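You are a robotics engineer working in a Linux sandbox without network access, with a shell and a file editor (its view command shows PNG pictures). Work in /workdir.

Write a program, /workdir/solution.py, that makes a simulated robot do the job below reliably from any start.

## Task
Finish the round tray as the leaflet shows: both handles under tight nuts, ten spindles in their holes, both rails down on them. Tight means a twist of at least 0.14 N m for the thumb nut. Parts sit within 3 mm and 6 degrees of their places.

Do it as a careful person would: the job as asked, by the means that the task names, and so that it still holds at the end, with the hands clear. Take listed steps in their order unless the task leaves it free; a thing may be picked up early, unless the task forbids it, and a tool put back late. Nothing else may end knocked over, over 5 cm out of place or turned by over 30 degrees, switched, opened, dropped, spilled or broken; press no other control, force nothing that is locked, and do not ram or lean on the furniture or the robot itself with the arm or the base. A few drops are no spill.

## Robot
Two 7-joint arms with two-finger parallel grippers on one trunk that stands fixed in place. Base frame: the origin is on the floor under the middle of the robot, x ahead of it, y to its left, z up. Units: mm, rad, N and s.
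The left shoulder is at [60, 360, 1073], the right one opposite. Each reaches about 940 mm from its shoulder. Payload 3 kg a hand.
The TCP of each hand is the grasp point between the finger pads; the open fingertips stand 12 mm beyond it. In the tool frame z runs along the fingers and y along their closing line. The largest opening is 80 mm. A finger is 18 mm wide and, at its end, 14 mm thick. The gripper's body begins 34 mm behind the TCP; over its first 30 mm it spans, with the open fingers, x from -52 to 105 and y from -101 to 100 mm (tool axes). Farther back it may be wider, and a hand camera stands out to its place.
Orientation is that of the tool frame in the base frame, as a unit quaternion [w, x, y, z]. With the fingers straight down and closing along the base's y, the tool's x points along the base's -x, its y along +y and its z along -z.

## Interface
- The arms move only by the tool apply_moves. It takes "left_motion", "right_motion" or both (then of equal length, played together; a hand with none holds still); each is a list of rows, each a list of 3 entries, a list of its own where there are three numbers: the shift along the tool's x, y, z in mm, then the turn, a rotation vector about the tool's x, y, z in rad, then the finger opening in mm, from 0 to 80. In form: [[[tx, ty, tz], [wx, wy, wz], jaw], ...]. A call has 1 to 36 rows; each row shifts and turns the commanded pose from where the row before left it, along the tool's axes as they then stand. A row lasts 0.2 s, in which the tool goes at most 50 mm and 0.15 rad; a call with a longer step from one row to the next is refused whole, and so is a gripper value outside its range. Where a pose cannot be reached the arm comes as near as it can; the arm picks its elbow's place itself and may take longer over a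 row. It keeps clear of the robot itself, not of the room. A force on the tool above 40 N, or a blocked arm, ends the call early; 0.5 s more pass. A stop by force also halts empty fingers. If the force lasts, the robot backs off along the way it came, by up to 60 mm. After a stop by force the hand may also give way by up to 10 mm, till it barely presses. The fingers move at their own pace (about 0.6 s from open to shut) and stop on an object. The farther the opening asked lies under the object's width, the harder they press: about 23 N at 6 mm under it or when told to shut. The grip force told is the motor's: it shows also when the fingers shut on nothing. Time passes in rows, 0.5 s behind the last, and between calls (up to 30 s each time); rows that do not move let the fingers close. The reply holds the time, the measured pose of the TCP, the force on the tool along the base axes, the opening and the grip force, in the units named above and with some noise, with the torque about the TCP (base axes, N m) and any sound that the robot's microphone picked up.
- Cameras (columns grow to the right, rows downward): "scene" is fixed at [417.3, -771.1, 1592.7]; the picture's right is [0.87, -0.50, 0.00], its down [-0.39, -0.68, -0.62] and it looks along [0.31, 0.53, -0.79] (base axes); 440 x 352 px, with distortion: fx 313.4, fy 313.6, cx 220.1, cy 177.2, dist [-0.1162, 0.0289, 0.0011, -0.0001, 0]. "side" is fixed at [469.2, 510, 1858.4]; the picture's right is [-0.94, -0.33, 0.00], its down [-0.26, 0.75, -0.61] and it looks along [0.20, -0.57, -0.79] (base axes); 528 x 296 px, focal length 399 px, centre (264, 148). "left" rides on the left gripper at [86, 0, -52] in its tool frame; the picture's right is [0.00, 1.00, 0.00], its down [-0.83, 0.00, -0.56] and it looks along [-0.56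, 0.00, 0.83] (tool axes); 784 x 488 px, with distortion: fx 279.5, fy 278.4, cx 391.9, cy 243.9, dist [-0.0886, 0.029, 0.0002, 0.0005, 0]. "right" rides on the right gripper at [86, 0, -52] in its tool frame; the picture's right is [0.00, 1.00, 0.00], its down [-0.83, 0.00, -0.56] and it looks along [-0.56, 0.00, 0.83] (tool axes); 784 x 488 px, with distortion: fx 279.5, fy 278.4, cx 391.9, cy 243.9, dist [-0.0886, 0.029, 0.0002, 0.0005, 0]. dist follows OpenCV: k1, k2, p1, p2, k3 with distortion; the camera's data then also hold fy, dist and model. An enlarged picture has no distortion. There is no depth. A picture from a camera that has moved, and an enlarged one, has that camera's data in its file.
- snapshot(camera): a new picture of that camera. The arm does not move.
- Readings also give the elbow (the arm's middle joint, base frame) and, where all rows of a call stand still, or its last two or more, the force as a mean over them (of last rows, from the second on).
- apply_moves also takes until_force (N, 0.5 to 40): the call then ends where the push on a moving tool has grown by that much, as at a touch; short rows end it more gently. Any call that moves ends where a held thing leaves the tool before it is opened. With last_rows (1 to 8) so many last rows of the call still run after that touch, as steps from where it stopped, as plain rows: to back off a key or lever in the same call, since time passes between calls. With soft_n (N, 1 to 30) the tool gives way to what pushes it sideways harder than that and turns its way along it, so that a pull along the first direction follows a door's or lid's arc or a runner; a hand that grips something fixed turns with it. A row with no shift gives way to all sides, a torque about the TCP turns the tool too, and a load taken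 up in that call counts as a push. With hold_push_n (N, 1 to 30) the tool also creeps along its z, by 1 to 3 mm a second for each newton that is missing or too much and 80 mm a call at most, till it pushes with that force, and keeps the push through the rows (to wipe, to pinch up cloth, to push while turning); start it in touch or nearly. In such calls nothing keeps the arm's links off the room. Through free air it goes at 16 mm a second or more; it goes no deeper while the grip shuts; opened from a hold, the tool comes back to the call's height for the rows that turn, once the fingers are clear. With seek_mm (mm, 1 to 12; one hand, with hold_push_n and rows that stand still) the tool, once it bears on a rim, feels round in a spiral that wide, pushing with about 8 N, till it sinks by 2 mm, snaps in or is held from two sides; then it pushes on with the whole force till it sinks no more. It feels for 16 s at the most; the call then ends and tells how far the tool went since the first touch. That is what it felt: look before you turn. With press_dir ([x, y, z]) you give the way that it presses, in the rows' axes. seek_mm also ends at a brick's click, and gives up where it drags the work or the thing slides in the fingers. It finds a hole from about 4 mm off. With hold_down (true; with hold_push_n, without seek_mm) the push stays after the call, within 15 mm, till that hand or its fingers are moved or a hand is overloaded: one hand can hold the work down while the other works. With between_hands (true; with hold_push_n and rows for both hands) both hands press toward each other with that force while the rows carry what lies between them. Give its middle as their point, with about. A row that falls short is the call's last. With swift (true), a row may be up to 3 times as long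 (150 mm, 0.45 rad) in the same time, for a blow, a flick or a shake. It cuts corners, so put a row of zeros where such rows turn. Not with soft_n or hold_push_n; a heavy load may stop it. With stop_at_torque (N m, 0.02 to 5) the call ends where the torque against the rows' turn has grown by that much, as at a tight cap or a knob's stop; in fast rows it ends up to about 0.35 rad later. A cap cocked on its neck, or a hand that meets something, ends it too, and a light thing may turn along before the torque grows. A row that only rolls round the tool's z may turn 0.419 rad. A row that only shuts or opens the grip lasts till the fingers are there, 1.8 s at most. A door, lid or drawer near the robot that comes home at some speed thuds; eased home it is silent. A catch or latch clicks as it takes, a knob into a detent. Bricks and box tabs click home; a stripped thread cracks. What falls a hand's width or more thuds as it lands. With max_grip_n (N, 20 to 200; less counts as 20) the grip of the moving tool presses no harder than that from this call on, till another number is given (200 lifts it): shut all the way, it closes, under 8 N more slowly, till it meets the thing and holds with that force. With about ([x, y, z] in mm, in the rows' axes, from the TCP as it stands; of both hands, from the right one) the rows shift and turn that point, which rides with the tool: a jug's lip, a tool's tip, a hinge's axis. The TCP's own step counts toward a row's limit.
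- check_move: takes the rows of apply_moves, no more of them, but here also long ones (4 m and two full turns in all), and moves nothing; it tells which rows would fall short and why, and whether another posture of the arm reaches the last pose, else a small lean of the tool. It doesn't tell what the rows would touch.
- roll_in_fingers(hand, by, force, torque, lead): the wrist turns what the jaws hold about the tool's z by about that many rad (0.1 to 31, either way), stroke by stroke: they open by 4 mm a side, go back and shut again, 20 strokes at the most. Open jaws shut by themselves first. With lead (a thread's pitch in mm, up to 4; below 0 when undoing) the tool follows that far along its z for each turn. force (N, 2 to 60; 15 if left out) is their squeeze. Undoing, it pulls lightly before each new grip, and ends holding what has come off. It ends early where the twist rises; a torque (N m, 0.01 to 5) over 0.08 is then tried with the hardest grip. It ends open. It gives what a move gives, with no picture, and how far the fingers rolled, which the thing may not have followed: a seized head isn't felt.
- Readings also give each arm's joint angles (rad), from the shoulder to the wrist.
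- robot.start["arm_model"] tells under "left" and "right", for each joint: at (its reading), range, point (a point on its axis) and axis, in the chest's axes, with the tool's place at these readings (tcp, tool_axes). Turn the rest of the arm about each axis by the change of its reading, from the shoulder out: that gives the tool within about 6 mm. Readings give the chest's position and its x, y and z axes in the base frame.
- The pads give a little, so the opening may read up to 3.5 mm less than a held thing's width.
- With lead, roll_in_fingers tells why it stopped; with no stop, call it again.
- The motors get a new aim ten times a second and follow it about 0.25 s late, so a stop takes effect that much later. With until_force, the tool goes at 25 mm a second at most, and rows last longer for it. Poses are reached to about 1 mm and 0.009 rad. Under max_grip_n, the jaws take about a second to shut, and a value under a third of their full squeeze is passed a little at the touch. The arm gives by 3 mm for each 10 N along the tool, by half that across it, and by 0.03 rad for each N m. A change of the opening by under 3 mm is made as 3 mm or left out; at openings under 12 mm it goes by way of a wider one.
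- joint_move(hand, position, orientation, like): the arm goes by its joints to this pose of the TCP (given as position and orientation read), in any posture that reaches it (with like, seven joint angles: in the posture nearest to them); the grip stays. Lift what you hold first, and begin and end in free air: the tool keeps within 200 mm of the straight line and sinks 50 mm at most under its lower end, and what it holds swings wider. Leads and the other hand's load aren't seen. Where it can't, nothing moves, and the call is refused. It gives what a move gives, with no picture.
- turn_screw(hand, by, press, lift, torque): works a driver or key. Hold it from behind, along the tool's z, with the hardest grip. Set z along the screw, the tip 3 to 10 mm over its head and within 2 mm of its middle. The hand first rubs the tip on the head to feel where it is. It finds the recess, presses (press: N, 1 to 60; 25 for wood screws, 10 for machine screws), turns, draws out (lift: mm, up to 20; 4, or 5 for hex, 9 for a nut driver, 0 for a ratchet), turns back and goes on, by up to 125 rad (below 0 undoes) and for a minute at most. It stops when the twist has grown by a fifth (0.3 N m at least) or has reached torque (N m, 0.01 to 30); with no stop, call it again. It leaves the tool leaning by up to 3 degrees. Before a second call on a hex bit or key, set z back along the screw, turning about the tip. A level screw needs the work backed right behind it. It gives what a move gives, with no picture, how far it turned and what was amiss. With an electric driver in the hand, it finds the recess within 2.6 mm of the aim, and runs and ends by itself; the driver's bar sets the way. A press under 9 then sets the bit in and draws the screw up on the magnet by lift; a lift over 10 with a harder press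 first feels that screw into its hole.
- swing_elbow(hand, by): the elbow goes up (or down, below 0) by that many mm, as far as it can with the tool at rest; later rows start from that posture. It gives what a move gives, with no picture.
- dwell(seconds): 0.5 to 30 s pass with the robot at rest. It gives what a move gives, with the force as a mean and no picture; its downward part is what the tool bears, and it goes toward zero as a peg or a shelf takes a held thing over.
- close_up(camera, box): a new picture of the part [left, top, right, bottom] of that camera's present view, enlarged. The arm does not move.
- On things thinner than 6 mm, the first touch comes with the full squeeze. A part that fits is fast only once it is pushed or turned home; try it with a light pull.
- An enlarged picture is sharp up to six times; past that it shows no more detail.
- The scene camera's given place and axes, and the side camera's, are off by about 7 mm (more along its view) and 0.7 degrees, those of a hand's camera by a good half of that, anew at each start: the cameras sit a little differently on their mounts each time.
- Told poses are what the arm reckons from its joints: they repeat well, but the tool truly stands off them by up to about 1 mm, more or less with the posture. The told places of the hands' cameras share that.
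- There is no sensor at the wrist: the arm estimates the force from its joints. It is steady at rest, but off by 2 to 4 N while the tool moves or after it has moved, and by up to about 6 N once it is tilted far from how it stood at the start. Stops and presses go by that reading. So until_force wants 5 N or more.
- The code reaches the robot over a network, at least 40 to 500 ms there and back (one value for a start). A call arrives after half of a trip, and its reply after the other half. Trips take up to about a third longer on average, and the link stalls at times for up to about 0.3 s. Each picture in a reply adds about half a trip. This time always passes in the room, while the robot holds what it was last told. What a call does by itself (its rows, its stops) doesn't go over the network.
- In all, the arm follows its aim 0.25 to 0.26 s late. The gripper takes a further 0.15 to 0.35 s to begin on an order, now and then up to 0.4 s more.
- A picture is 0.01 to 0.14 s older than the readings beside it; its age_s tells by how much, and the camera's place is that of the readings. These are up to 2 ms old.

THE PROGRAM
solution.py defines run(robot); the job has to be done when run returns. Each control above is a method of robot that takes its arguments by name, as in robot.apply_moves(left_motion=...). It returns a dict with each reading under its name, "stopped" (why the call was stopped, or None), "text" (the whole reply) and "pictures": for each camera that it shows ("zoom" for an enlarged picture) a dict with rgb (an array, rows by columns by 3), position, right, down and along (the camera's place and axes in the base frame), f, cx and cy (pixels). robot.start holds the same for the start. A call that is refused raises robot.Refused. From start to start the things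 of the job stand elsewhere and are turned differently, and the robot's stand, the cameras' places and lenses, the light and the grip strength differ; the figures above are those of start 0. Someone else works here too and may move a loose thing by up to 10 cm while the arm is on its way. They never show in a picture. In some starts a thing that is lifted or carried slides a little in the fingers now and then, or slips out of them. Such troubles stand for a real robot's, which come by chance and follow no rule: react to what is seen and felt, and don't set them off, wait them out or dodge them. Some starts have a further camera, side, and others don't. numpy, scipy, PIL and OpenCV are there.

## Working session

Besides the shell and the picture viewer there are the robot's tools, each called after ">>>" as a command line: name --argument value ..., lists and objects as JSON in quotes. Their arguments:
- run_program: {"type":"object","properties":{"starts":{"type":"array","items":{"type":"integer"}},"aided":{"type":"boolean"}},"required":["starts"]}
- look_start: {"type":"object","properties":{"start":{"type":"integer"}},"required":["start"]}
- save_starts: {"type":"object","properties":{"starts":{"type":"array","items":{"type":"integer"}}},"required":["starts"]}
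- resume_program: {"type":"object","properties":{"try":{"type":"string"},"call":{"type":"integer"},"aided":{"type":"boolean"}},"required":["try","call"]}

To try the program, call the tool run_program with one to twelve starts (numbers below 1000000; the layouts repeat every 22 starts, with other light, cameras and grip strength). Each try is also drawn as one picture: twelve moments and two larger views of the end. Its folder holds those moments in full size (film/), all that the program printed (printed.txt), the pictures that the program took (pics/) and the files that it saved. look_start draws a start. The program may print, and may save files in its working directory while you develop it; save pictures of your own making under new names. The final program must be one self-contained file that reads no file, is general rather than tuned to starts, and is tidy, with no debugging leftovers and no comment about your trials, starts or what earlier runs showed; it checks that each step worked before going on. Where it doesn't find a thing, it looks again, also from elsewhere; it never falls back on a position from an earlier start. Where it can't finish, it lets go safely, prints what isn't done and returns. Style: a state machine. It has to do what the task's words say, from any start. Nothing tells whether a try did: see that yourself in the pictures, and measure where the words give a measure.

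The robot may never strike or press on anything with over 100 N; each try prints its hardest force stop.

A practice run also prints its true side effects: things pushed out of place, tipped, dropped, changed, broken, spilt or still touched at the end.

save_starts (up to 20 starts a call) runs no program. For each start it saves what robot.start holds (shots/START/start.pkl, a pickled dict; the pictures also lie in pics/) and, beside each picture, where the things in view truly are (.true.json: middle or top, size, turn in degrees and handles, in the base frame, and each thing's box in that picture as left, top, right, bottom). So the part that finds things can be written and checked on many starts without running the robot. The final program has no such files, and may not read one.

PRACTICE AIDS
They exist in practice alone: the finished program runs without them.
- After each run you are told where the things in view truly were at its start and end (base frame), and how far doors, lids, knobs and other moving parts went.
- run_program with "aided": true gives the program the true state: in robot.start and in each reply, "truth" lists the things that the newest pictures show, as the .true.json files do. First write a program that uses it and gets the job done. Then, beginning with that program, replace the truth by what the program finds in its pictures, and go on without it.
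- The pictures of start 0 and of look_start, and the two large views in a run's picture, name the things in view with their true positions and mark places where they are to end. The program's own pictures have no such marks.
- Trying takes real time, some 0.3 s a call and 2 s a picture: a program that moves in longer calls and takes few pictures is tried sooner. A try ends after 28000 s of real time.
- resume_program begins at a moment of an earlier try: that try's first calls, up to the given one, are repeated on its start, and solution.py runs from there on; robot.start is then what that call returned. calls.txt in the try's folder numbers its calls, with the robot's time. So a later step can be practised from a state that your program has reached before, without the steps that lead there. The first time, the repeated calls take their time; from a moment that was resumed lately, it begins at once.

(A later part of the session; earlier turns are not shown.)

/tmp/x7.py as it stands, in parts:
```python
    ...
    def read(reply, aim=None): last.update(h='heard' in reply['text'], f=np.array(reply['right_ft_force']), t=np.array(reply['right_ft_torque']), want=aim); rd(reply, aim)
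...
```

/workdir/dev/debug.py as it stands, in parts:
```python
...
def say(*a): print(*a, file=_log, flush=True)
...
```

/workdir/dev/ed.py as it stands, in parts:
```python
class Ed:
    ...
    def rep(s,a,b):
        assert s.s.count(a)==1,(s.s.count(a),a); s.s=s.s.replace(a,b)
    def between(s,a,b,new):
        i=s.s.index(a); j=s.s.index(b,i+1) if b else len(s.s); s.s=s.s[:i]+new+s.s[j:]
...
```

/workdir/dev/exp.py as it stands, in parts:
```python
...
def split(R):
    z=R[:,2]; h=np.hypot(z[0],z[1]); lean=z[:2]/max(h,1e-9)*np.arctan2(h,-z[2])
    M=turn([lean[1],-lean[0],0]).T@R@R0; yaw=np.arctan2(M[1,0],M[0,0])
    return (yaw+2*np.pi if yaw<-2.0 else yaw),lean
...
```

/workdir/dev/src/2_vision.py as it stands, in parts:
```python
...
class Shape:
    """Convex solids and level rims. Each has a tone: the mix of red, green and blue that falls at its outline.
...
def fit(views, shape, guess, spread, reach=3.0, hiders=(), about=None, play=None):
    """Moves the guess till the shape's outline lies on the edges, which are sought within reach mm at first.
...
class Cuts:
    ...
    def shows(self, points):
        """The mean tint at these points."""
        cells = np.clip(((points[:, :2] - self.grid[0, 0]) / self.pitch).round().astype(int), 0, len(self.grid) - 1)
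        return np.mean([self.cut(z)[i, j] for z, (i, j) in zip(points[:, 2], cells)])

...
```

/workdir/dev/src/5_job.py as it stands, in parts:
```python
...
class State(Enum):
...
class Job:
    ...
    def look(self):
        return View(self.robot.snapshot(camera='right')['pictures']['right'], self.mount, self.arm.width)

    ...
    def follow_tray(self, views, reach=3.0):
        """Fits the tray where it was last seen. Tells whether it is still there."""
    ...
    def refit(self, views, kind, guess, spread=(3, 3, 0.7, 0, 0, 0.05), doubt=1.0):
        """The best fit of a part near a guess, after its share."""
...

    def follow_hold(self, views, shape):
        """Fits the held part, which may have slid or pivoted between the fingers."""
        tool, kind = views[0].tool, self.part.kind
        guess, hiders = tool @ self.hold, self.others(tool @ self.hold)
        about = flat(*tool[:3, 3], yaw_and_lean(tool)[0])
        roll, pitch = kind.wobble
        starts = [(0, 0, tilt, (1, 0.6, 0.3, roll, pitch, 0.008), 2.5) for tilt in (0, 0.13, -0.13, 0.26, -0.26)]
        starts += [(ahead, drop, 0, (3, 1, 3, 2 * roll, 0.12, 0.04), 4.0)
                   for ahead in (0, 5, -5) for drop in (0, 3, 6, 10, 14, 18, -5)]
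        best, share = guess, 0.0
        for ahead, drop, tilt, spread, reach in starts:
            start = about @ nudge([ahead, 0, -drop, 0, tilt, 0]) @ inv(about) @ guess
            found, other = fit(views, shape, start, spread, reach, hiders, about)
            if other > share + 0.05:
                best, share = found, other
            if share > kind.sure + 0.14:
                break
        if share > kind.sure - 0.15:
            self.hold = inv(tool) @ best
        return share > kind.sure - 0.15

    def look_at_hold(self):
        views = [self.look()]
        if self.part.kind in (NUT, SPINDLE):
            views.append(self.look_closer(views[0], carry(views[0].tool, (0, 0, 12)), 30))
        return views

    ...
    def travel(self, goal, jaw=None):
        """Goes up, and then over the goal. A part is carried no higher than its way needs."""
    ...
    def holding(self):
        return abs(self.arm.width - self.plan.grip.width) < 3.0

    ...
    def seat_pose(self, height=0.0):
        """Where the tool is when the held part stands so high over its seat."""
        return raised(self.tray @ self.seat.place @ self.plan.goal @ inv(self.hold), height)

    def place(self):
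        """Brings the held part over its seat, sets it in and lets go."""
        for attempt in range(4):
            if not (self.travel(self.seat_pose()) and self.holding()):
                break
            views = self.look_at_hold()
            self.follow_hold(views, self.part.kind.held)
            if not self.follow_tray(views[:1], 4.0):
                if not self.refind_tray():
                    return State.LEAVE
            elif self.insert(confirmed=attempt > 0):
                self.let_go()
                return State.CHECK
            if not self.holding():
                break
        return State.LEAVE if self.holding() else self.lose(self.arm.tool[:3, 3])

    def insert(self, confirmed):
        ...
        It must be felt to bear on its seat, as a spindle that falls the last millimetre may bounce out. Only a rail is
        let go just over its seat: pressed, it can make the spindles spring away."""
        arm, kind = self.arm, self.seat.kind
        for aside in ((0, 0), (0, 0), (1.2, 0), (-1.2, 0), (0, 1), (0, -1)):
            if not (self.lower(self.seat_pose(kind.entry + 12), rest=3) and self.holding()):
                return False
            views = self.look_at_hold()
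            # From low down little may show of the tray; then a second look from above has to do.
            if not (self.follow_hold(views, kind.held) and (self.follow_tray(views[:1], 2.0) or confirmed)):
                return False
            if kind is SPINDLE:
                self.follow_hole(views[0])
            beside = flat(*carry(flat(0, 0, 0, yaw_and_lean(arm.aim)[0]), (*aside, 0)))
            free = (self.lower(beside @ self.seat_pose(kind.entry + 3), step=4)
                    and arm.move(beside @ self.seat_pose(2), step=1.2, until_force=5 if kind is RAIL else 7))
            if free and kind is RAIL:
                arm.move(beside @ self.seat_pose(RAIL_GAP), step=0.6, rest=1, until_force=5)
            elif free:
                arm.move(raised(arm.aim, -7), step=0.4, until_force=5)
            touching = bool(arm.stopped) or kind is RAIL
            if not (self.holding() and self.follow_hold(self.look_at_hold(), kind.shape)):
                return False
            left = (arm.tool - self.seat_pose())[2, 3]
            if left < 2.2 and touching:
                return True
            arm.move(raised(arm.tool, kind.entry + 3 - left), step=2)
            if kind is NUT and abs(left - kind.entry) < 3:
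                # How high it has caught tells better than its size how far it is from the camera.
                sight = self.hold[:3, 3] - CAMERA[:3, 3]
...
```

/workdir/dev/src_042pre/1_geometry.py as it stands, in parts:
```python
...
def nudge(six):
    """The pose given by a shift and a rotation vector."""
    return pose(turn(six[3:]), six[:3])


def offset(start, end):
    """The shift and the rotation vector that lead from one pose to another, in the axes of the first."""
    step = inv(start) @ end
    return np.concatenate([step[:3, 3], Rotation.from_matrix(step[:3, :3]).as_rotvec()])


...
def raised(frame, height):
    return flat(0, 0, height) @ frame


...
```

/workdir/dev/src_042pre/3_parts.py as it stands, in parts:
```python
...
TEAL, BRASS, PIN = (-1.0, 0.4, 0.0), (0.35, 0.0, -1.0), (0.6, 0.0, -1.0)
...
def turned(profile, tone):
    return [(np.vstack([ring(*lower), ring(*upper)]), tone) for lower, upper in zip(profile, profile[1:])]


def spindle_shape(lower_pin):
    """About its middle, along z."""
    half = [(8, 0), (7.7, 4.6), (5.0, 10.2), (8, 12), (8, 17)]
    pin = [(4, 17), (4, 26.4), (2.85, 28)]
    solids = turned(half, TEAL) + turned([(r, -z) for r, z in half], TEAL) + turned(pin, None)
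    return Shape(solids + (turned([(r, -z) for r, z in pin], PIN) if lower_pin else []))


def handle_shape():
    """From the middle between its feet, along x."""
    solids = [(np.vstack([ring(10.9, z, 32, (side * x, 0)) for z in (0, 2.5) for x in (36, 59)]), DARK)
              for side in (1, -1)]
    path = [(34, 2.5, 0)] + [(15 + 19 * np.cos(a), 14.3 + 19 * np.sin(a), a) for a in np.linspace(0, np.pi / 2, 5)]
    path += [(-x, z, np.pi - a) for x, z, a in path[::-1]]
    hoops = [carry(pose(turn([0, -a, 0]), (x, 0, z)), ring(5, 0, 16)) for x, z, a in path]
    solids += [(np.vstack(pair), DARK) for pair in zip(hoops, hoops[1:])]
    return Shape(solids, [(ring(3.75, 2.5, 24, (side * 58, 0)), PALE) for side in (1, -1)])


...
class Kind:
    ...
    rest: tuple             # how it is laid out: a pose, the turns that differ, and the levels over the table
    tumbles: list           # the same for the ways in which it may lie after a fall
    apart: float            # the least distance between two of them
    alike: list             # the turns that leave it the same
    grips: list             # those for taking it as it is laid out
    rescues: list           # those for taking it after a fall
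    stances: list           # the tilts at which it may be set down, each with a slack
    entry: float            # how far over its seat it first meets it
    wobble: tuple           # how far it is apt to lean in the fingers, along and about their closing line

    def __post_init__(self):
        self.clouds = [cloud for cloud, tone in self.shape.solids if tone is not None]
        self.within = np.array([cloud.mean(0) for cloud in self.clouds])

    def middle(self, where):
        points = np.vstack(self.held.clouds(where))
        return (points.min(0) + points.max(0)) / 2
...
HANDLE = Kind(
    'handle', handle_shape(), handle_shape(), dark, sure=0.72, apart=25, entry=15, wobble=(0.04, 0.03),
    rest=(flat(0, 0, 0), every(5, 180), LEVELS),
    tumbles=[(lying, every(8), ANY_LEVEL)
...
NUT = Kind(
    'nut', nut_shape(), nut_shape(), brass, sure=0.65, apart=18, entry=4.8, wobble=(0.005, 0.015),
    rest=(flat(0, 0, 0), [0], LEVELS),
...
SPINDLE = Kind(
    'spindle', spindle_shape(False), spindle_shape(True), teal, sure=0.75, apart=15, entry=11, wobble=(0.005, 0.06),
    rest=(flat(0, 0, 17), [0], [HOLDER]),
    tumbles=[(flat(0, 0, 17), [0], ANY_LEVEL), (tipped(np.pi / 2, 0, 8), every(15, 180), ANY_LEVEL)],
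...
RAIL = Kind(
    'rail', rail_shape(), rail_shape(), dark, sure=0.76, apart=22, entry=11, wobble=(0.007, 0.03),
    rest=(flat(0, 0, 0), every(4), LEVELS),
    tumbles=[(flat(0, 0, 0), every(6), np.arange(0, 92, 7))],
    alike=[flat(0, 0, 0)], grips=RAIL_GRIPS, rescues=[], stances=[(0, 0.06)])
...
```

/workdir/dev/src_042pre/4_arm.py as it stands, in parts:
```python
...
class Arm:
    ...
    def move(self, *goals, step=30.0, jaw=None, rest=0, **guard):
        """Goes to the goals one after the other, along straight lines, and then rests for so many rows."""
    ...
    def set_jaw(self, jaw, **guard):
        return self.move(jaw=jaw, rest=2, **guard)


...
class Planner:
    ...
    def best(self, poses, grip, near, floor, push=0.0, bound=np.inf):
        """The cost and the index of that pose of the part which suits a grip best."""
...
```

```bash
cd /workdir/dev; python3 - <<'E'
exec(open('/workdir/dev/ed.py').read())
with Ed('src/3_parts.py') as e:
    e.between("def spindle_shape(lower_pin):","def handle_shape():",'''def spindle_shape(held):
    """About its middle, along z. Where it rests, its lower pin is in a hole and its upper one hardly shows."""
    def both_ends(profile, upper, lower):
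        return turned(profile, upper), turned([(r, -z) for r, z in profile], lower)

    head, foot = both_ends([(8, 0), (7.7, 4.6), (5.0, 10.2), (8, 12), (8, 17)], TEAL, TEAL)
    upper_pin, lower_pin = both_ends([(4, 17), (4, 26.4), (2.85, 28)], PIN if held else None, None)
    return Shape(head + foot + upper_pin + (lower_pin if held else []))


''')
    e.rep("wobble: tuple           # how far it is apt to lean in the fingers, along and about their closing line","wobble: tuple           # how far it is apt to shift in the fingers, ahead and down, and to roll and pitch")
    e.rep("wobble=(0.04, 0.03),\n","\n    wobble=(1, 0.3, 0.04, 0.03),")
    e.rep("wobble=(0.005, 0.015),","wobble=(1, 0.3, 0.005, 0.015),")
    e.rep(" wobble=(0.005, 0.06),\n   ","\n    wobble=(2.5, 2.5, 0.005, 0.06),")
    e.rep("wobble=(0.007, 0.03),","wobble=(1, 0.3, 0.007, 0.03),")
with Ed('src/5_job.py') as e:
    e.rep("def follow_hold(self, views, shape):","def follow_hold(self, views):")
    e.rep("""        roll, pitch = kind.wobble
        starts = [(0, 0, tilt, (1, 0.6, 0.3, roll, pitch, 0.008), 2.5) for tilt in (0, 0.13, -0.13, 0.26, -0.26)]""","""        forth, down, roll, pitch = kind.wobble
        starts = [(0, 0, tilt, (forth, 0.6, down, roll, pitch, 0.008), 2.5) for tilt in (0, 0.13, -0.13, 0.26, -0.26)]""")
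    e.rep("found, other = fit(views, shape, start, spread, reach, hiders, about)","found, other = fit(views, kind.held, start, spread, reach, hiders, about)")
    e.rep("self.follow_hold(views, self.part.kind.held)","self.follow_hold(views)")
    e.rep("self.follow_hold(views, kind.held)","self.follow_hold(views)")
    e.rep("self.follow_hold(self.look_at_hold(), kind.shape)","self.follow_hold(self.look_at_hold())")
E
grep -n -A3 "^HANDLE = \|^SPINDLE = \|^NUT = \|^RAIL = " src/3_parts.py; cat ed.py
cat > /tmp/pl.py <<'E'
import sys,re
run,c=sys.argv[1:3]; L=open(f'/workdir/runs/{run}/debug.txt').read().split('== ')
b=next(b for b in L if b.startswith('PLACE call %s '%c)); best=None
for l in b.split('\n'):
    if '-held' in l:
        sh=float(l.split()[4])
        if best is None or sh>best[0]+0.05: best=(sh,l)
        continue
    if best: print('     ',best[1].rstrip()[9:130]); best=None
    if 'apply' in l or 'fit tray' in l: print(re.sub(r'STOP.*','STOP',l.rstrip())[:130])
E
python3 /tmp/pl.py 042_start45 538;  python3 /tmp/pl.py 042_start52 726 | head -30
```

```text
156:HANDLE = Kind(
157-    'handle', handle_shape(), handle_shape(), dark, sure=0.72, apart=25, entry=15, 
158-    wobble=(1, 0.3, 0.04, 0.03),    rest=(flat(0, 0, 0), every(5, 180), LEVELS),
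159-    tumbles=[(lying, every(8), ANY_LEVEL)
--
167:NUT = Kind(
168-    'nut', nut_shape(), nut_shape(), brass, sure=0.65, apart=18, entry=4.8, wobble=(1, 0.3, 0.005, 0.015),
169-    rest=(flat(0, 0, 0), [0], LEVELS),
170-    tumbles=[(flat(0, 0, 0), [0], LEVELS), (tipped(np.pi, 0, 21), [0], LEVELS),
--
179:SPINDLE = Kind(
180-    'spindle', spindle_shape(False), spindle_shape(True), teal, sure=0.75, apart=15, entry=11,
181-    wobble=(2.5, 2.5, 0.005, 0.06), rest=(flat(0, 0, 17), [0], [HOLDER]),
182-    tumbles=[(flat(0, 0, 17), [0], ANY_LEVEL), (tipped(np.pi / 2, 0, 8), every(15, 180), ANY_LEVEL)],
--
192:RAIL = Kind(
193-    'rail', rail_shape(), rail_shape(), dark, sure=0.76, apart=22, entry=11, wobble=(1, 0.3, 0.007, 0.03),
194-    rest=(flat(0, 0, 0), every(4), LEVELS),
195-    tumbles=[(flat(0, 0, 0), every(6), np.arange(0, 92, 7))],
class Ed:
    def __init__(s,name): s.p='/workdir/dev/'+name; s.s=open(s.p).read()
    def rep(s,a,b):
        assert s.s.count(a)==1,(s.s.count(a),a); s.s=s.s.replace(a,b)
    def between(s,a,b,new):
        i=s.s.index(a); j=s.s.index(b,i+1) if b else len(s.s); s.s=s.s[:i]+new+s.s[j:]
    def __enter__(s): return s
    def __exit__(s,t,*a):
        if t is None: open(s.p,'w').write(s.s)
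  #539 t1279 apply n4 [650.5  34.9 856.3] y3.66 [0.11 0.06] f [ 0.5  0.6 -1.2] w 15.1 g27
  #540 t1284 apply n21 [ 797.9 -349.   857.2] y1.62 [ 0.01 -0.12] f [ 2.  -0.9 -0.6] w 15.1 g27
      spindle-held v2 r2.5 1.00 [ 797.9 -349.2  844.7] d [-0.1 -0.7  0.2 -5.2 -0.3  0. ]
     fit tray v1 r4.0 1.00 [ 683.6 -262.9  759.2] d [-0.3  0.1 -0.4 -0.  -0.   0.1]
  #543 t1288 apply n13 [ 797.3 -349.8  811.2] y1.62 [ 0.01 -0.04] f [1.2 2.3 0.9] w 15.1 g27
      spindle-held v2 r2.5 1.00 [ 797.7 -348.9  799.2] d [-0.   0.3  0.1 -0.2 -0.1  0. ]
     fit tray v1 r2.0 1.00 [ 683.7 -263.1  759.4] d [ 0.1 -0.2 -0.2  0.  -0.   0. ]
     fit tray v1 r2.0 1.00 [ 797.4 -349.7  759.4] d [-0.1  0.   0.   0.  -0.  -0. ]
  #546 t1290 apply n5 [ 797.8 -350.2  802.1] y1.62 [-0.   -0.03] f [-0.5  0.9  0.1] w 15.1 g27
  #547 t1293 apply n10 [ 797.6 -350.2  798.8] y1.62 [-0.   -0.03] f [ 0.5  1.3 -0.2] w 15.1 g27 STOP
      spindle-held v2 r2.5 1.00 [ 797.4 -349.5  786.6] d [-0.1 -0.1  0.   0.1  0.1  0. ]
  #550 t1294 apply n2 [ 797.7 -350.   802.4] y1.62 [-0.   -0.03] f [ 0.4  1.2 -0.1] w 15.1 g27
  #551 t1296 apply n5 [ 798.4 -350.7  810.8] y1.61 [-0.   -0.03] f [ 2.2  1.2 -0.8] w 15.1 g27
      spindle-held v2 r2.5 1.00 [ 798.3 -349.7  798.6] d [ 0.  -0.   0.   0.   0.1  0. ]
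     fit tray v1 r2.0 0.99 [ 683.7 -262.9  759.3] d [ 0.1  0.2 -0.3  0.  -0.  -0. ]
     fit tray v1 r2.0 1.00 [ 797.4 -349.5  759.3] d [-0.1 -0.   0.   0.  -0.  -0. ]
  #554 t1298 apply n5 [ 797.6 -349.9  802.2] y1.61 [-0.   -0.03] f [ 1.9  1.1 -1.3] w 15.1 g28
  #555 t1300 apply n10 [ 797.8 -349.9  798.8] y1.62 [-0.   -0.03] f [ 1.4 -0.1 -0.7] w 15.1 g27 STOP
      spindle-held v2 r2.5 1.00 [ 798.  -349.3  786.8] d [ 0.  -0.   0.   0.1  0.  -0. ]
  #558 t1302 apply n2 [ 797.7 -350.   802.4] y1.62 [-0.   -0.03] f [ 0.8  0.7 -0.7] w 15.1 g27
  #559 t1304 apply n5 [ 797.5 -349.8  810.6] y1.62 [-0.   -0.03] f [ 1.7  0.1 -1.1] w 15.1 g27
      spindle-held v2 r2.5 1.00 [ 797.5 -349.1  799.1] d [ 0.  -0.   0.  -0.1  0.   0. ]
     fit tray v1 r2.0 1.00 [ 683.5 -263.   759.7] d [-0.1 -0.1  0.1  0.  -0.   0. ]
     fit tray v1 r2.0 1.00 [ 797.2 -349.6  759.7] d [-0.1  0.   0.   0.   0.  -0. ]
  #562 t1306 apply n5 [ 796.9 -349.1  802.7] y1.62 [-0.   -0.03] f [2.4 1.  0.4] w 15.1 g27
  #563 t1308 apply n11 [ 797.4 -349.9  799. ] y1.62 [ 0.01 -0.03] f [0.9 0.5 0.8] w 15.1 g27 STOP
      spindle-held v2 r2.5 1.00 [ 797.6 -349.   786.9] d [-0.   0.   0.1 -0.2  0.   0. ]
  #566 t1310 apply n2 [ 797.1 -348.7  801.6] y1.62 [ 0.01 -0.03] f [ 0.6  0.8 -0.3] w 15.1 g27
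  #567 t1311 apply n5 [ 797.8 -349.8  811.1] y1.62 [ 0.01 -0.03] f [-0.6  1.9 -0.7] w 15.1 g27
      spindle-held v2 r2.5 1.00 [ 798.2 -349.1  799.1] d [ 0.  -0.1 -0.  -0.   0.   0. ]
     fit tray v1 r2.0 1.00 [ 683.7 -263.2  759.4] d [ 0.3 -0.1 -0.1  0.  -0.   0. ]
     fit tray v1 r2.0 1.00 [ 797.4 -349.8  759.4] d [-0.1 -0.   0.   0.   0.  -0. ]
  #570 t1314 apply n5 [ 797.8 -350.7  802.5] y1.62 [ 0.01 -0.03] f [2.1 2.1 0.8] w 15.1 g27
  #571 t1316 apply n11 [ 797.4 -350.9  798.6] y1.62 [ 0.01 -0.03] f [2.1 1.9 1.5] w 15.1 g27 STOP
      spindle-held v2 r2.5 1.00 [ 797.5 -350.1  786.6] d [-0.   0.1  0.1 -0.   0.  -0. ]
  #574 t1318 apply n2 [ 797.4 -351.   802.1] y1.62 [ 0.01 -0.03] f [0.9 2.1 0.2] w 15.1 g28
  #575 t1319 apply n5 [ 797.7 -350.2  811. ] y1.62 [ 0.   -0.02] f [2.  0.3 0.3] w 15.1 g26
      spindle-held v2 r2.5 1.00 [ 797.9 -349.5  799.1] d [ 0.  -0.1 -0.   0.   0.   0. ]
     fit tray v1 r2.0 1.00 [ 683.6 -263.   759.2] d [-0.   0.2 -0.4  0.  -0.   0. ]
     fit tray v1 r2.0 1.00 [ 797.3 -349.6  759.2] d [-0.1  0.   0.   0.   0.  -0. ]
  #578 t1322 apply n5 [ 797.2 -350.2  802.1] y1.62 [ 0.01 -0.03] f [2.1 0.1 0.3] w 15.1 g27
  #579 t1324 apply n10 [ 797.1 -350.   790.3] y1.62 [ 0.01 -0.03] f [0.5 1.3 0.7] w 15.1 g27
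  #580 t1328 apply n18 [ 797.2 -350.4  789.1] y1.62 [ 0.01 -0.03] f [0.6 0.8 0.5] w 15.1 g27 STOP
      spindle-held v2 r2.5 1.00 [ 797.3 -349.6  777.3] d [0.  0.  0.  0.1 0.  0. ]
  #583 t1329 apply n2 [ 797.3 -350.3  789.1] y1.62 [ 0.01 -0.03] f [0.6 0.9 0.5] w 15.1 g27
  #584 t1330 apply n2 [ 796.8 -350.3  789. ] y1.62 [ 0.01 -0.03] f [0.8 0.8 0.8] w 28.1
  #727 t1624 apply n5 [600.3  92.4 862.4] y2.10 [0. 0.] f [-1.6  0.9  0.6] w 15.2 g26
  #728 t1628 apply n16 [ 615.1 -274.2  862.3] y1.54 [0.   0.01] f [-0.9  0.8 -0.2] w 15.2 g26
      spindle-held v2 r2.5 1.00 [ 615.1 -273.2  850.2] d [-0.4  0.7  0.2 -0.2  0.2  0. ]
     fit tray v1 r4.0 0.91 [ 756.8 -279.4  759.4] d [-0.1  0.2 -0.3 -0.  -0.   0.1]
  #731 t1634 apply n14 [ 614.7 -275.7  811. ] y1.54 [0.   0.01] f [-0.3  1.6 -0.3] w 15.2 g26
      spindle-held v2 r2.5 0.99 [ 614.9 -274.8  799.2] d [-0.1 -0.  -0.1  0.1  0.1  0. ]
     fit tray v1 r2.0 0.97 [ 756.8 -279.2  759.6] d [-0.   0.2 -0.1 -0.   0.   0.1]
     fit tray v1 r2.0 1.00 [ 613.9 -274.1  759.6] d [ 0.   0.2  0.  -0.  -0.   0. ]
  #734 t1637 apply n5 [ 615.1 -275.7  802.2] y1.54 [0.01 0.01] f [-1.6  0.3  1.1] w 15.2 g26
  #735 t1639 apply n10 [ 614.  -275.2  797.9] y1.54 [0.01 0.01] f [-3.2  0.  -0.7] w 15.2 g26 STOP
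      spindle-held v2 r2.5 1.00 [ 614.3 -274.1  785.9] d [ 0.   0.   0.  -0.1  0.1  0. ]
  #738 t1642 apply n3 [ 614.8 -275.2  802.9] y1.54 [0.01 0.01] f [-1.7 -0.9  0.1] w 15.2 g26
  #739 t1643 apply n5 [ 614.9 -275.1  811.6] y1.54 [0.01 0.01] f [-0.1  0.1 -1.4] w 15.2 g26
      spindle-held v2 r2.5 1.00 [ 615.1 -274.1  799.6] d [ 0.   0.1 -0.  -0.3  0.1 -0. ]
     fit tray v1 r2.0 0.96 [ 757.  -279.2  759.7] d [ 0.1 -0.2 -0.  -0.   0.   0. ]
     fit tray v1 r2.0 1.00 [ 614.  -274.2  759.7] d [-0.   0.2  0.  -0.   0.   0. ]
  #742 t1647 apply n5 [ 614.7 -275.4  803. ] y1.54 [0.01 0.01] f [-1.3  0.1  0.4] w 15.2 g27
  #743 t1649 apply n11 [ 614.  -275.7  798.6] y1.54 [0.01 0.01] f [-0.7  0.1  1.1] w 15.2 g26 STOP
      spindle-held v2 r2.5 1.00 [ 614.3 -274.3  786.2] d [-0.1 -0.   0.   0.1  0.   0. ]
  #746 t1652 apply n3 [ 614.2 -275.5  802.3] y1.54 [0.01 0.01] f [-1.3  0.  -0.8] w 15.2 g26
  #747 t1654 apply n5 [ 613.9 -275.4  811.4] y1.54 [0.01 0.01] f [-1.4  1.5 -1. ] w 15.2 g26
      spindle-held v2 r2.5 1.00 [ 614.1 -274.2  799. ] d [ 0.1  0.  -0.  -0.   0.   0. ]
     fit tray v1 r2.0 0.95 [ 756.9 -279.2  759.4] d [-0.1 -0.2 -0.3 -0.   0.   0. ]
     fit tray v1 r2.0 1.00 [ 614.  -274.2  759.4] d [ 0.   0.2  0.  -0.  -0.   0. ]
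  #750 t1657 apply n5 [ 614.8 -274.1  802.5] y1.54 [0.   0.01] f [-1.4 -0.2  0.4] w 15.2 g26
  #751 t1659 apply n11 [ 614.8 -274.1  799.2] y1.54 [0.   0.01] f [-0.1  0.3  0.8] w 15.2 g26 STOP
      spindle-held v2 r2.5 1.00 [ 614.9 -273.1  786.9] d [ 0. -0.  0. -0.  0. -0.]
  #754 t1661 apply n2 [ 614.6 -274.1  802.5] y1.54 [0.   0.01] f [ 0.4  0.5 -0.2] w 15.2 g26
  #755 t1663 apply n5 [ 614.3 -275.6  811.5] y1.54 [0.01 0.01] f [ 0.5 -0.4 -1.1] w 15.2 g26
      spindle-held v2 r2.5 0.99 [ 614.4 -274.2  799.5] d [ 0.   0.  -0.  -0.1 -0.   0. ]
```

```bash
cd /workdir/dev; python3 - <<'E'
exec(open('/workdir/dev/ed.py').read())
with Ed('src/3_parts.py') as e:
    e.rep("entry=15, \n    wobble=(1, 0.3, 0.04, 0.03),    rest=(flat","entry=15,\n    wobble=(1, 0.3, 0.04, 0.03), rest=(flat")
E
sed -n 154,160p src/3_parts.py; cd ..; python3 dev/build.py final; python3 dev/lint.py; cat dev/build.py
```

```text
ENDWISE, ACROSS = tipped(np.pi / 2, 0, 0), np.pi / 2 + np.arange(-3, 4) * 0.15

HANDLE = Kind(
    'handle', handle_shape(), handle_shape(), dark, sure=0.72, apart=25, entry=15,
    wobble=(1, 0.3, 0.04, 0.03), rest=(flat(0, 0, 0), every(5, 180), LEVELS),
    tumbles=[(lying, every(8), ANY_LEVEL)
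             for lying in (flat(0, 0, 0), tipped(0, 0.45, 20), tipped(0.6, 0, 6), tipped(1.75, 0, 10.9))],
unused {'run'}
unknown attrs set()
attrs never read {'lift', 'both_ends', '__init__', 'park_left', '__post_init__', 'check', 'inspect', 'find_tray', 'search', 'pick', 'slide_holder', 'calibrate', 'run_down', 'placed', 'set_down', 'tighten', 'choose', 'slide_tray'}
long lines []
"""python3 dev/build.py final | dev [run_folder call] [extra.py]"""
import sys,glob,pickle
src=''.join(open(f).read() for f in sorted(glob.glob('/workdir/dev/src/*.py')))
if sys.argv[1]=='dev':
    src+=open('/workdir/dev/debug.py').read(); a=sys.argv[2:]
    if a and not a[0].endswith('.py'):
        st=pickle.load(open(f'/workdir/runs/{a[0]}/states.pkl','rb'))[int(a[1])]; src+='RESUME = %r\n'%pickle.dumps(st); a=a[2:]; print('resume in',st[0])
    if a: src+=open(a[0]).read()
open('/workdir/solution.py','w').write(src); compile(src,'solution.py','exec')
```

```bash
cd /workdir; for d in runs/042_*; do python3 - $d <<'E'
import sys,re
d=sys.argv[1]; L=open(d+'/debug.txt').read().split('== ')
for b in L:
    h=b.split('\n')[0]
    if h.startswith('PLACE') and 'rail' in h:
        A=[l for l in b.split('\n') if 'apply' in l]
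        print(d[-7:],h[:50])
        for l in A[-5:]: print('   ',re.sub(r'STOP.*','STOP',l)[:125])
E
done | head -90
```

```text
start45 PLACE call 725 t1557 cpu39 far rail try1
      #741 t1580 apply n4 [ 819.4 -306.4  837. ] y1.27 [0. 0.] f [ 1.1  0.9 -1.2] w 20.2 g28  
      #743 t1582 apply n5 [ 820.1 -305.7  831.8] y1.27 [0. 0.] f [ 1.4  1.7 -0.1] w 20.2 g27  
      #745 t1584 apply n1 [ 819.8 -305.8  836.7] y1.27 [0. 0.] f [ 0.9  1.8 -1.1] w 20.2 g27  
      #746 t1585 apply n4 [ 819.3 -306.4  837.9] y1.26 [-0.    0.01] f [ 1.3  1.3 -0.5] w 20.2 g27  
      #748 t1588 apply n5 [ 819.3 -306.7  832. ] y1.26 [0. 0.] f [ 0.3 -0.7 -0.6] w 20.2 g27  
start46 PLACE call 644 t1287 cpu34 far rail try1
      #650 t1297 apply n5 [ 816.5 -333.5  824.1] y1.18 [ 0. -0.] f [ 0.1 -0.1  0.4] w 19.8 g42  
      #651 t1300 apply n10 [ 816.1 -334.3  812.3] y1.18 [ 0. -0.] f [0.3 0.8 1. ] w 19.8 g42  
      #652 t1301 apply n3 [ 816.  -334.3  811.2] y1.18 [ 0. -0.] f [0.  1.1 0.8] w 19.8 g42  
      #654 t1302 apply n2 [ 816.  -334.3  811.3] y1.18 [ 0. -0.] f [0.1 1.  0.9] w 19.8 g42  
      #655 t1304 apply n2 [ 816.  -334.3  811.3] y1.18 [ 0. -0.] f [0.1 1.1 1.3] w 31.8   
start46 PLACE call 936 t1798 cpu69 near rail try2
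      #948 t1817 apply n4 [ 601.3 -279.5  827.1] y1.56 [-0.01  0.06] f [ 0.5 -0.8  0.5] w 19.8 g42  
      #949 t1820 apply n10 [ 601.5 -279.5  815.1] y1.56 [-0.01  0.06] f [-0.7 -0.8  0.8] w 19.8 g42  
      #950 t1821 apply n3 [ 601.5 -279.3  814.8] y1.56 [-0.01  0.05] f [-0.8 -1.3  0.7] w 19.8 g42  
      #952 t1822 apply n2 [ 601.5 -279.3  814.8] y1.56 [-0.01  0.05] f [-0.6 -1.3  0.7] w 19.8 g42  
      #953 t1824 apply n2 [ 601.5 -279.3  814.8] y1.56 [-0.01  0.05] f [-0.7 -1.4  1.1] w 31.8   
start47 PLACE call 637 t1299 cpu34 far rail try1
      #643 t1309 apply n5 [ 825.5 -279.5  823.5] y1.41 [ 0. -0.] f [-0.9 -1.4  0.2] w 20.0 g24  
      #644 t1312 apply n10 [ 825.9 -279.8  811.5] y1.41 [ 0. -0.] f [-1.1 -1.2  0.6] w 20.0 g24  
      #645 t1313 apply n3 [ 826.  -279.7  810.6] y1.41 [ 0. -0.] f [-1.3 -1.5  0.4] w 20.0 g24  
      #647 t1314 apply n2 [ 826.1 -279.7  810.7] y1.41 [ 0. -0.] f [-1.3 -1.5  0.4] w 20.0 g24  
      #648 t1316 apply n2 [ 826.1 -279.7  810.7] y1.41 [ 0. -0.] f [-1.3 -1.5  0.7] w 32.0   
start47 PLACE call 821 t1598 cpu44 near rail try1
      #827 t1608 apply n5 [ 607.6 -239.8  824.2] y1.47 [0. 0.] f [-1.2  0.1  0.3] w 20.0 g24  
      #828 t1611 apply n11 [ 607.5 -240.2  811.8] y1.47 [-0.01  0.  ] f [-0.9 -0.2  0.7] w 20.0 g24  
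      #829 t1612 apply n3 [ 607.5 -240.2  810.6] y1.47 [-0.01  0.  ] f [-0.7 -0.4  0.7] w 20.0 g24  
      #831 t1614 apply n2 [ 607.5 -240.2  810.6] y1.47 [-0.01  0.  ] f [-0.6 -0.3  0.7] w 20.0 g24  
      #832 t1615 apply n2 [ 607.5 -240.2  810.6] y1.46 [-0.01  0.  ] f [-0.7 -0.3  0.7] w 32.0   
start48 PLACE call 658 t1447 cpu35 far rail try1
      #664 t1459 apply n5 [ 810.1 -352.4  823. ] y1.03 [ 0.   -0.01] f [-1.1  1.4  0.1] w 19.9 g25  
      #665 t1462 apply n10 [ 809.8 -351.8  810.9] y1.03 [-0.01 -0.  ] f [-1.8  0.   1.1] w 19.9 g25  
      #666 t1463 apply n3 [ 809.9 -352.3  809.8] y1.03 [-0. -0.] f [-1.4  0.5  1. ] w 19.9 g25  
      #668 t1465 apply n2 [ 810.  -352.3  809.8] y1.03 [-0.01 -0.  ] f [-1.3  0.5  0.9] w 19.9 g25  
      #669 t1466 apply n2 [ 810.  -352.3  809.8] y1.03 [-0.01 -0.  ] f [-1.5  0.6  1. ] w 32.2   
start48 PLACE call 834 t1764 cpu45 near rail try1
      #840 t1774 apply n5 [ 600.8 -259.1  823.6] y1.46 [-0.01  0.  ] f [-2.1  1.  -1.1] w 19.9 g25  
      #841 t1777 apply n11 [ 601.1 -259.3  810.7] y1.46 [-0.  0.] f [-2.  -0.3  0.3] w 19.9 g24  
      #842 t1779 apply n3 [ 601.  -259.3  809.6] y1.46 [-0.  0.] f [-1.5  0.5  0.5] w 19.9 g25  
      #844 t1780 apply n2 [ 601.  -259.4  809.6] y1.46 [-0.  0.] f [-1.5  0.6  0.5] w 19.9 g25  
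      #845 t1782 apply n2 [ 601.1 -259.4  809.7] y1.46 [-0.  0.] f [-1.5  0.5  0.9] w 32.2   
start49 PLACE call 636 t1279 cpu36 far rail try1
      #642 t1288 apply n5 [ 824.3 -268.9  824.5] y1.44 [0.   0.01] f [ 0.5 -0.8 -0.5] w 20.0 g25  
      #643 t1290 apply n11 [ 824.4 -269.1  812.4] y1.44 [0.   0.01] f [ 1.5  0.8 -1.2] w 20.0 g25  
      #644 t1292 apply n3 [ 823.6 -269.   811.3] y1.44 [0.   0.01] f [ 1.9  0.4 -1.4] w 20.0 g25  
      #646 t1293 apply n2 [ 823.6 -269.   811.2] y1.44 [0.   0.01] f [ 1.9  0.5 -1.5] w 20.0 g25  
      #647 t1294 apply n2 [ 823.6 -269.   811.2] y1.44 [0.   0.01] f [ 1.8  0.3 -1.1] w 32.0   
start49 PLACE call 883 t1704 cpu62 near rail try1
      #895 t1722 apply n5 [ 605.9 -242.4  823.5] y1.52 [-0.01 -0.06] f [ 1.8 -0.9 -1.9] w 20.1 g25  
      #896 t1725 apply n10 [ 606.2 -243.   811.2] y1.51 [-0.01 -0.06] f [ 1.9  0.  -1. ] w 20.1 g25  
      #897 t1726 apply n3 [ 606.2 -243.   810.1] y1.51 [-0.01 -0.06] f [ 2.1  0.2 -1.1] w 20.1 g25  
      #899 t1728 apply n2 [ 606.2 -243.1  810.2] y1.51 [-0.01 -0.06] f [ 1.9  0.1 -1.1] w 20.1 g25  
      #900 t1729 apply n2 [ 606.2 -243.1  810.2] y1.51 [-0.01 -0.06] f [ 1.8  0.2 -0.8] w 32.1   
start51 PLACE call 645 t1377 cpu36 far rail try1
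      #651 t1387 apply n5 [ 830.1 -298.   824.9] y1.39 [-0. -0.] f [-0.4  0.1  1.3] w 20.0 g25  
      #652 t1390 apply n11 [ 829.9 -297.6  811.4] y1.39 [0.01 0.  ] f [-0.8 -0.8  1.5] w 20.0 g25  
      #653 t1392 apply n3 [ 829.9 -297.5  811.2] y1.39 [0.01 0.  ] f [-0.6 -0.5  1.2] w 20.0 g25  
      #655 t1393 apply n2 [ 829.9 -297.5  811.2] y1.39 [0.01 0.  ] f [-0.6 -0.6  1.2] w 20.0 g25  
      #656 t1395 apply n2 [ 829.9 -297.5  811.3] y1.39 [0.01 0.  ] f [-0.6 -0.6  1.6] w 32.2   
start51 PLACE call 829 t1697 cpu45 near rail try1
      #835 t1707 apply n5 [ 607.5 -255.4  822.9] y1.47 [ 0.   -0.01] f [-0.7 -0.3  1. ] w 20.0 g25  
      #836 t1710 apply n10 [ 607.1 -256.   810.9] y1.47 [-0.  0.] f [-1.3 -0.5  0.7] w 20.0 g25  
      #837 t1711 apply n3 [ 607.2 -256.1  809.9] y1.47 [-0.  0.] f [-0.8 -1.1  1. ] w 20.0 g25  
      #839 t1713 apply n2 [ 607.2 -256.1  810. ] y1.47 [-0.  0.] f [-0.7 -1.1  1. ] w 20.0 g26  
      #840 t1714 apply n2 [ 607.3 -256.1  810. ] y1.47 [-0.  0.] f [-0.7 -1.1  1.3] w 32.2   
start52 PLACE call 630 t1441 cpu35 far rail try1
      #636 t1453 apply n5 [ 825.5 -322.7  823.6] y1.28 [-0. -0.] f [-1.9  1.1 -1.1] w 20.0 g26  
      #637 t1456 apply n11 [ 824.6 -321.9  811.1] y1.28 [-0. -0.] f [-1.1  0.4 -1.3] w 20.0 g26  
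      #638 t1458 apply n3 [ 824.6 -321.7  810.1] y1.28 [-0. -0.] f [-1.4  0.7 -1. ] w 20.0 g26  
      #640 t1460 apply n2 [ 824.6 -321.7  810.1] y1.28 [-0. -0.] f [-1.5  0.7 -1. ] w 20.0 g26  
      #641 t1462 apply n2 [ 824.6 -321.7  810.1] y1.28 [-0. -0.] f [-1.4  0.7 -0.6] w 31.8   
start52 PLACE call 838 t1816 cpu45 near rail try1
      #844 t1827 apply n5 [ 614.7 -274.3  822.4] y1.53 [-0.01 -0.01] f [-0.1 -0.2  0.5] w 20.0 g26  
      #845 t1830 apply n10 [ 614.8 -274.2  810.4] y1.53 [-0.01 -0.  ] f [-0.3  0.6  0.7] w 20.0 g26  
      #846 t1831 apply n3 [ 614.9 -274.1  809.5] y1.53 [-0.01 -0.  ] f [ 0.6 -0.5  0.3] w 20.0 g27  
      #848 t1833 apply n2 [ 614.8 -274.1  809.5] y1.53 [-0.01 -0.  ] f [ 0.6 -0.4  0.3] w 20.0 g26  
      #849 t1835 apply n2 [ 614.8 -274.1  809.3] y1.53 [-0.01 -0.  ] f [ 0.1 -0.8 -0.7] w 32.2   
start54 PLACE call 629 t1258 cpu34 far rail try1
      #635 t1268 apply n5 [ 822.1 -250.3  823.5] y1.51 [ 0. -0.] f [-1.1 -1.5  0. ] w 20.2 g23  
      #636 t1271 apply n11 [ 822.4 -250.1  811.5] y1.51 [ 0. -0.] f [-0.8 -1.9  1.2] w 20.2 g23  
      #637 t1272 apply n3 [ 822.2 -250.2  810.4] y1.51 [ 0. -0.] f [-0.2 -2.2 -0.4] w 20.2 g23  
      #639 t1274 apply n2 [ 822.2 -250.2  810.5] y1.51 [ 0. -0.] f [-0.2 -2.  -0.5] w 20.2 g23  
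      #640 t1275 apply n2 [ 822.2 -250.2  810.5] y1.51 [ 0. -0.] f [-0.4 -2.   0.1] w 32.1   
start54 PLACE call 806 t1541 cpu42 near rail try1
      #812 t1551 apply n5 [ 594.3 -243.4  822.1] y1.58 [-0.01 -0.  ] f [-1.7 -1.3  0. ] w 20.2 g24  
      #813 t1554 apply n10 [ 594.  -243.5  809.7] y1.58 [-0.01 -0.  ] f [-2.1 -0.2 -0.4] w 20.2 g24  
      #814 t1555 apply n3 [ 593.9 -243.6  809.4] y1.57 [-0.01  0.01] f [-1.3 -1.1 -1.1] w 20.2 g23  
      #816 t1556 apply n2 [ 593.9 -243.6  809.4] y1.57 [-0.01  0.01] f [-1.1 -1.2 -1. ] w 20.2 g23  
      #817 t1557 apply n2 [ 593.9 -243.6  809.4] y1.57 [-0.01  0.01] f [-1.3 -1.1 -0.8] w 32.1   
```

```bash
cd /workdir; cat > /tmp/x8.py <<'E'
REC = []; rng = np.random.default_rng(int(time.time() * 1000) % 1000003)
def tiny(job):
    r = job.robot; out = []; job.travel(job.seat_pose())
    def go(z, n=1, rest=2, **k):
        rep = r.apply_moves(right_motion=[[[0, 0, z], [0, 0, 0], 0.0]] * n + [[[0, 0, 0], [0, 0, 0], 0.0]] * rest, **k); job.arm.read(rep)
        out.append((z, n, rest, k, job.arm.tool.copy(), np.array(rep['right_ft_force']), np.array(rep['right_ft_torque'])))
    for z, n, rest in [(0.1, 1, 2), (0.2, 1, 2), (0.4, 1, 2), (0.1, 3, 2), (0.2, 1, 0)]:
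        go(-6, 1, 2); go(1.0, 3, 2)
        for _ in range(12): go(z, n, rest)
    pickle.dump(out, open('tiny.pkl', 'wb'))
def cycles(job):
    arm = job.arm; last = {}; rd = arm.read
    def read(reply, aim=None): last.update(h='heard' in reply['text'], f=np.array(reply['right_ft_force']), t=np.array(reply['right_ft_torque']), want=aim); rd(reply, aim)
    arm.read = read; job.seat.filled = False
    def note(): return dict(tool=arm.tool.copy(), w=arm.width, stop=arm.stopped, **last)
    def state():
        v = [job.look()]; job.seat.filled = True; there = job.follow_tray(v); job.seat.filled = False
        sh, T = job.refit(v, RAIL, job.tray @ job.seat.place, (1, 1, 2, .04, .04, .01))
        return sh > .68 and norm((T - job.tray @ job.seat.place)[:3, 3]) < 2.6, T, sh
    good, T, sh = state(); say('FIRST', good, sh); rel = arm.tool.copy(); base = job.tray @ job.seat.place @ job.plan.grip.tool; w0 = None
    for n in range(NMAX if good else 0):
        r = dict(n=n, base=base); REC.append(r); goal = base.copy(); goal[:2, 3] = base[:2, 3] + np.clip((rel - base)[:2, 3], -.5, .5)
        for k in range(6):
            arm.move(goal, step=1, rest=2, jaw=26)
            if abs(offset(goal, arm.tool)[1]) < 0.25 and abs(offset(goal, arm.tool)[5]) < .005: break
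        r['a'] = note(); arm.set_jaw(0); r['g'] = note(); g = arm.tool.copy(); w0 = w0 or arm.width
        bad = 'regrip' if not job.holding() or arm.stopped or last['h'] or r['a']['h'] or r['a']['stop'] else ''
        if not bad:
            h = r['h'] = rng.uniform(*SPAN); at = base @ nudge(offset(base, g) * (1, 0, 1, 1, 1, 0))
            arm.move(raised(at, h), step=0.8, rest=2); r['d'] = note()
            bad = 'held' if not job.holding() or arm.stopped or last['h'] else ''
        if not bad:
            rel = arm.tool.copy(); arm.set_jaw(26); r['o'] = note()
            bad = 'open' if last['h'] or arm.stopped else ''
        if not bad and (n % 8 == 7 or abs((arm.tool - rel)[2, 3]) > .25):
            good, T, sh = state(); r['T'] = T; bad = '' if good else 'seen'
        r['bad'] = bad; pickle.dump(REC, open('rec.pkl', 'wb'))
        if bad: say('BAD', n, bad); job.look(); break
SPAN, NMAX, TINY = (0.7, 3.0), 80, [True]
def HOOK(job, state):
    if state is State.PLACE and TINY.pop() if TINY else False: tiny(job)
    if state is State.CHECK and job.seat.kind is RAIL: cycles(job); return None
    if state not in (State.PLACE, State.CHECK): return None
    return state
E
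grep -H "== PLACE.*rail" runs/043_*/debug.txt; python3 dev/build.py dev 043_start48 278 /tmp/x8.py
```

```text
runs/043_start29/debug.txt:== PLACE call 220 t426 cpu46 near rail try1
runs/043_start31/debug.txt:== PLACE call 220 t371 cpu45 near rail try1
runs/043_start32/debug.txt:== PLACE call 220 t396 cpu45 near rail try1
runs/043_start33/debug.txt:== PLACE call 220 t448 cpu47 near rail try1
runs/043_start47/debug.txt:== PLACE call 220 t403 cpu43 near rail try1
runs/043_start48/debug.txt:== PLACE call 278 t553 cpu65 near rail try1
runs/043_start52/debug.txt:== PLACE call 254 t508 cpu50 near rail try1
resume in PLACE
```

>>> resume_program --try "043_start48" --call 278 --aided true

```text
start 48: the program ran to its end; ended at 907 s after 233 calls; force stops 0; side effects: none; picture: runs/044_start48/film.png
truly, at the start (base frame, mm): rose tray board middle [757.0, -264.0, 747.0], turned -95.0 degrees; spindle middle [870.0, 100.0, 758.0], turned -90.0 degrees; spindle middle [870.0, 35.0, 758.0], turned -90.0 degrees; spindle middle [870.0, -30.0, 758.0], turned -90.0 degrees; spindle middle [815.0, 100.0, 758.0], turned -90.0 degrees; spindle middle [815.0, 35.0, 758.0], turned -90.0 degrees; spindle middle [815.0, -30.0, 758.0], turned -90.0 degrees; spindle middle [760.0, 100.0, 758.0], turned -90.0 degrees; spindle middle [760.0, 35.0, 758.0], turned -90.0 degrees; spindle middle [760.0, -30.0, 758.0], turned -90.0 degrees; spindle middle [705.0, 100.0, 758.0], turned -90.0 degrees; curved rail middle [765.0, -497.0, 736.0], turned 0.0 degrees; bow handle middle [765.0, -605.0, 748.0], turned -90.0 degrees; curved rail middle [765.0, -549.0, 736.0], turned 0.0 degrees; bow handle middle [765.0, -650.0, 748.0], turned -90.0 degrees; thumb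 nut middle [652.0, 110.0, 739.0], turned 0.0 degrees
truly, at the end (base frame, mm): rose tray board middle [755.0, -262.0, 747.0], turned -96.0 degrees; spindle middle [626.0, -199.0, 777.0], turned 129.0 degrees; spindle middle [612.0, -247.0, 777.0], turned -146.0 degrees; spindle middle [638.0, -344.0, 778.0], turned 160.0 degrees; spindle middle [617.0, -298.0, 778.0], turned 99.0 degrees; spindle middle [713.0, 31.0, 758.0], turned -108.0 degrees; spindle middle [711.0, -34.0, 758.0], turned -107.0 degrees; spindle middle [660.0, 97.0, 758.0], turned -107.0 degrees; spindle middle [655.0, -159.0, 777.0], turned 127.0 degrees; spindle middle [656.0, -32.0, 758.0], turned -106.0 degrees; spindle middle [605.0, 99.0, 758.0], turned -94.0 degrees; curved rail middle [633.0, -254.0, 809.0], turned 84.0 degrees; bow handle middle [765.0, -605.0, 748.0], turned -90.0 degrees; curved rail middle [765.0, -549.0, 736.0], turned 0.0 degrees; bow handle middle [765.0, -650.0, 748.0], turned -90.0 degrees; thumb nut middle [554.0, 113.0, 739.0], turned -1.0 degrees
```

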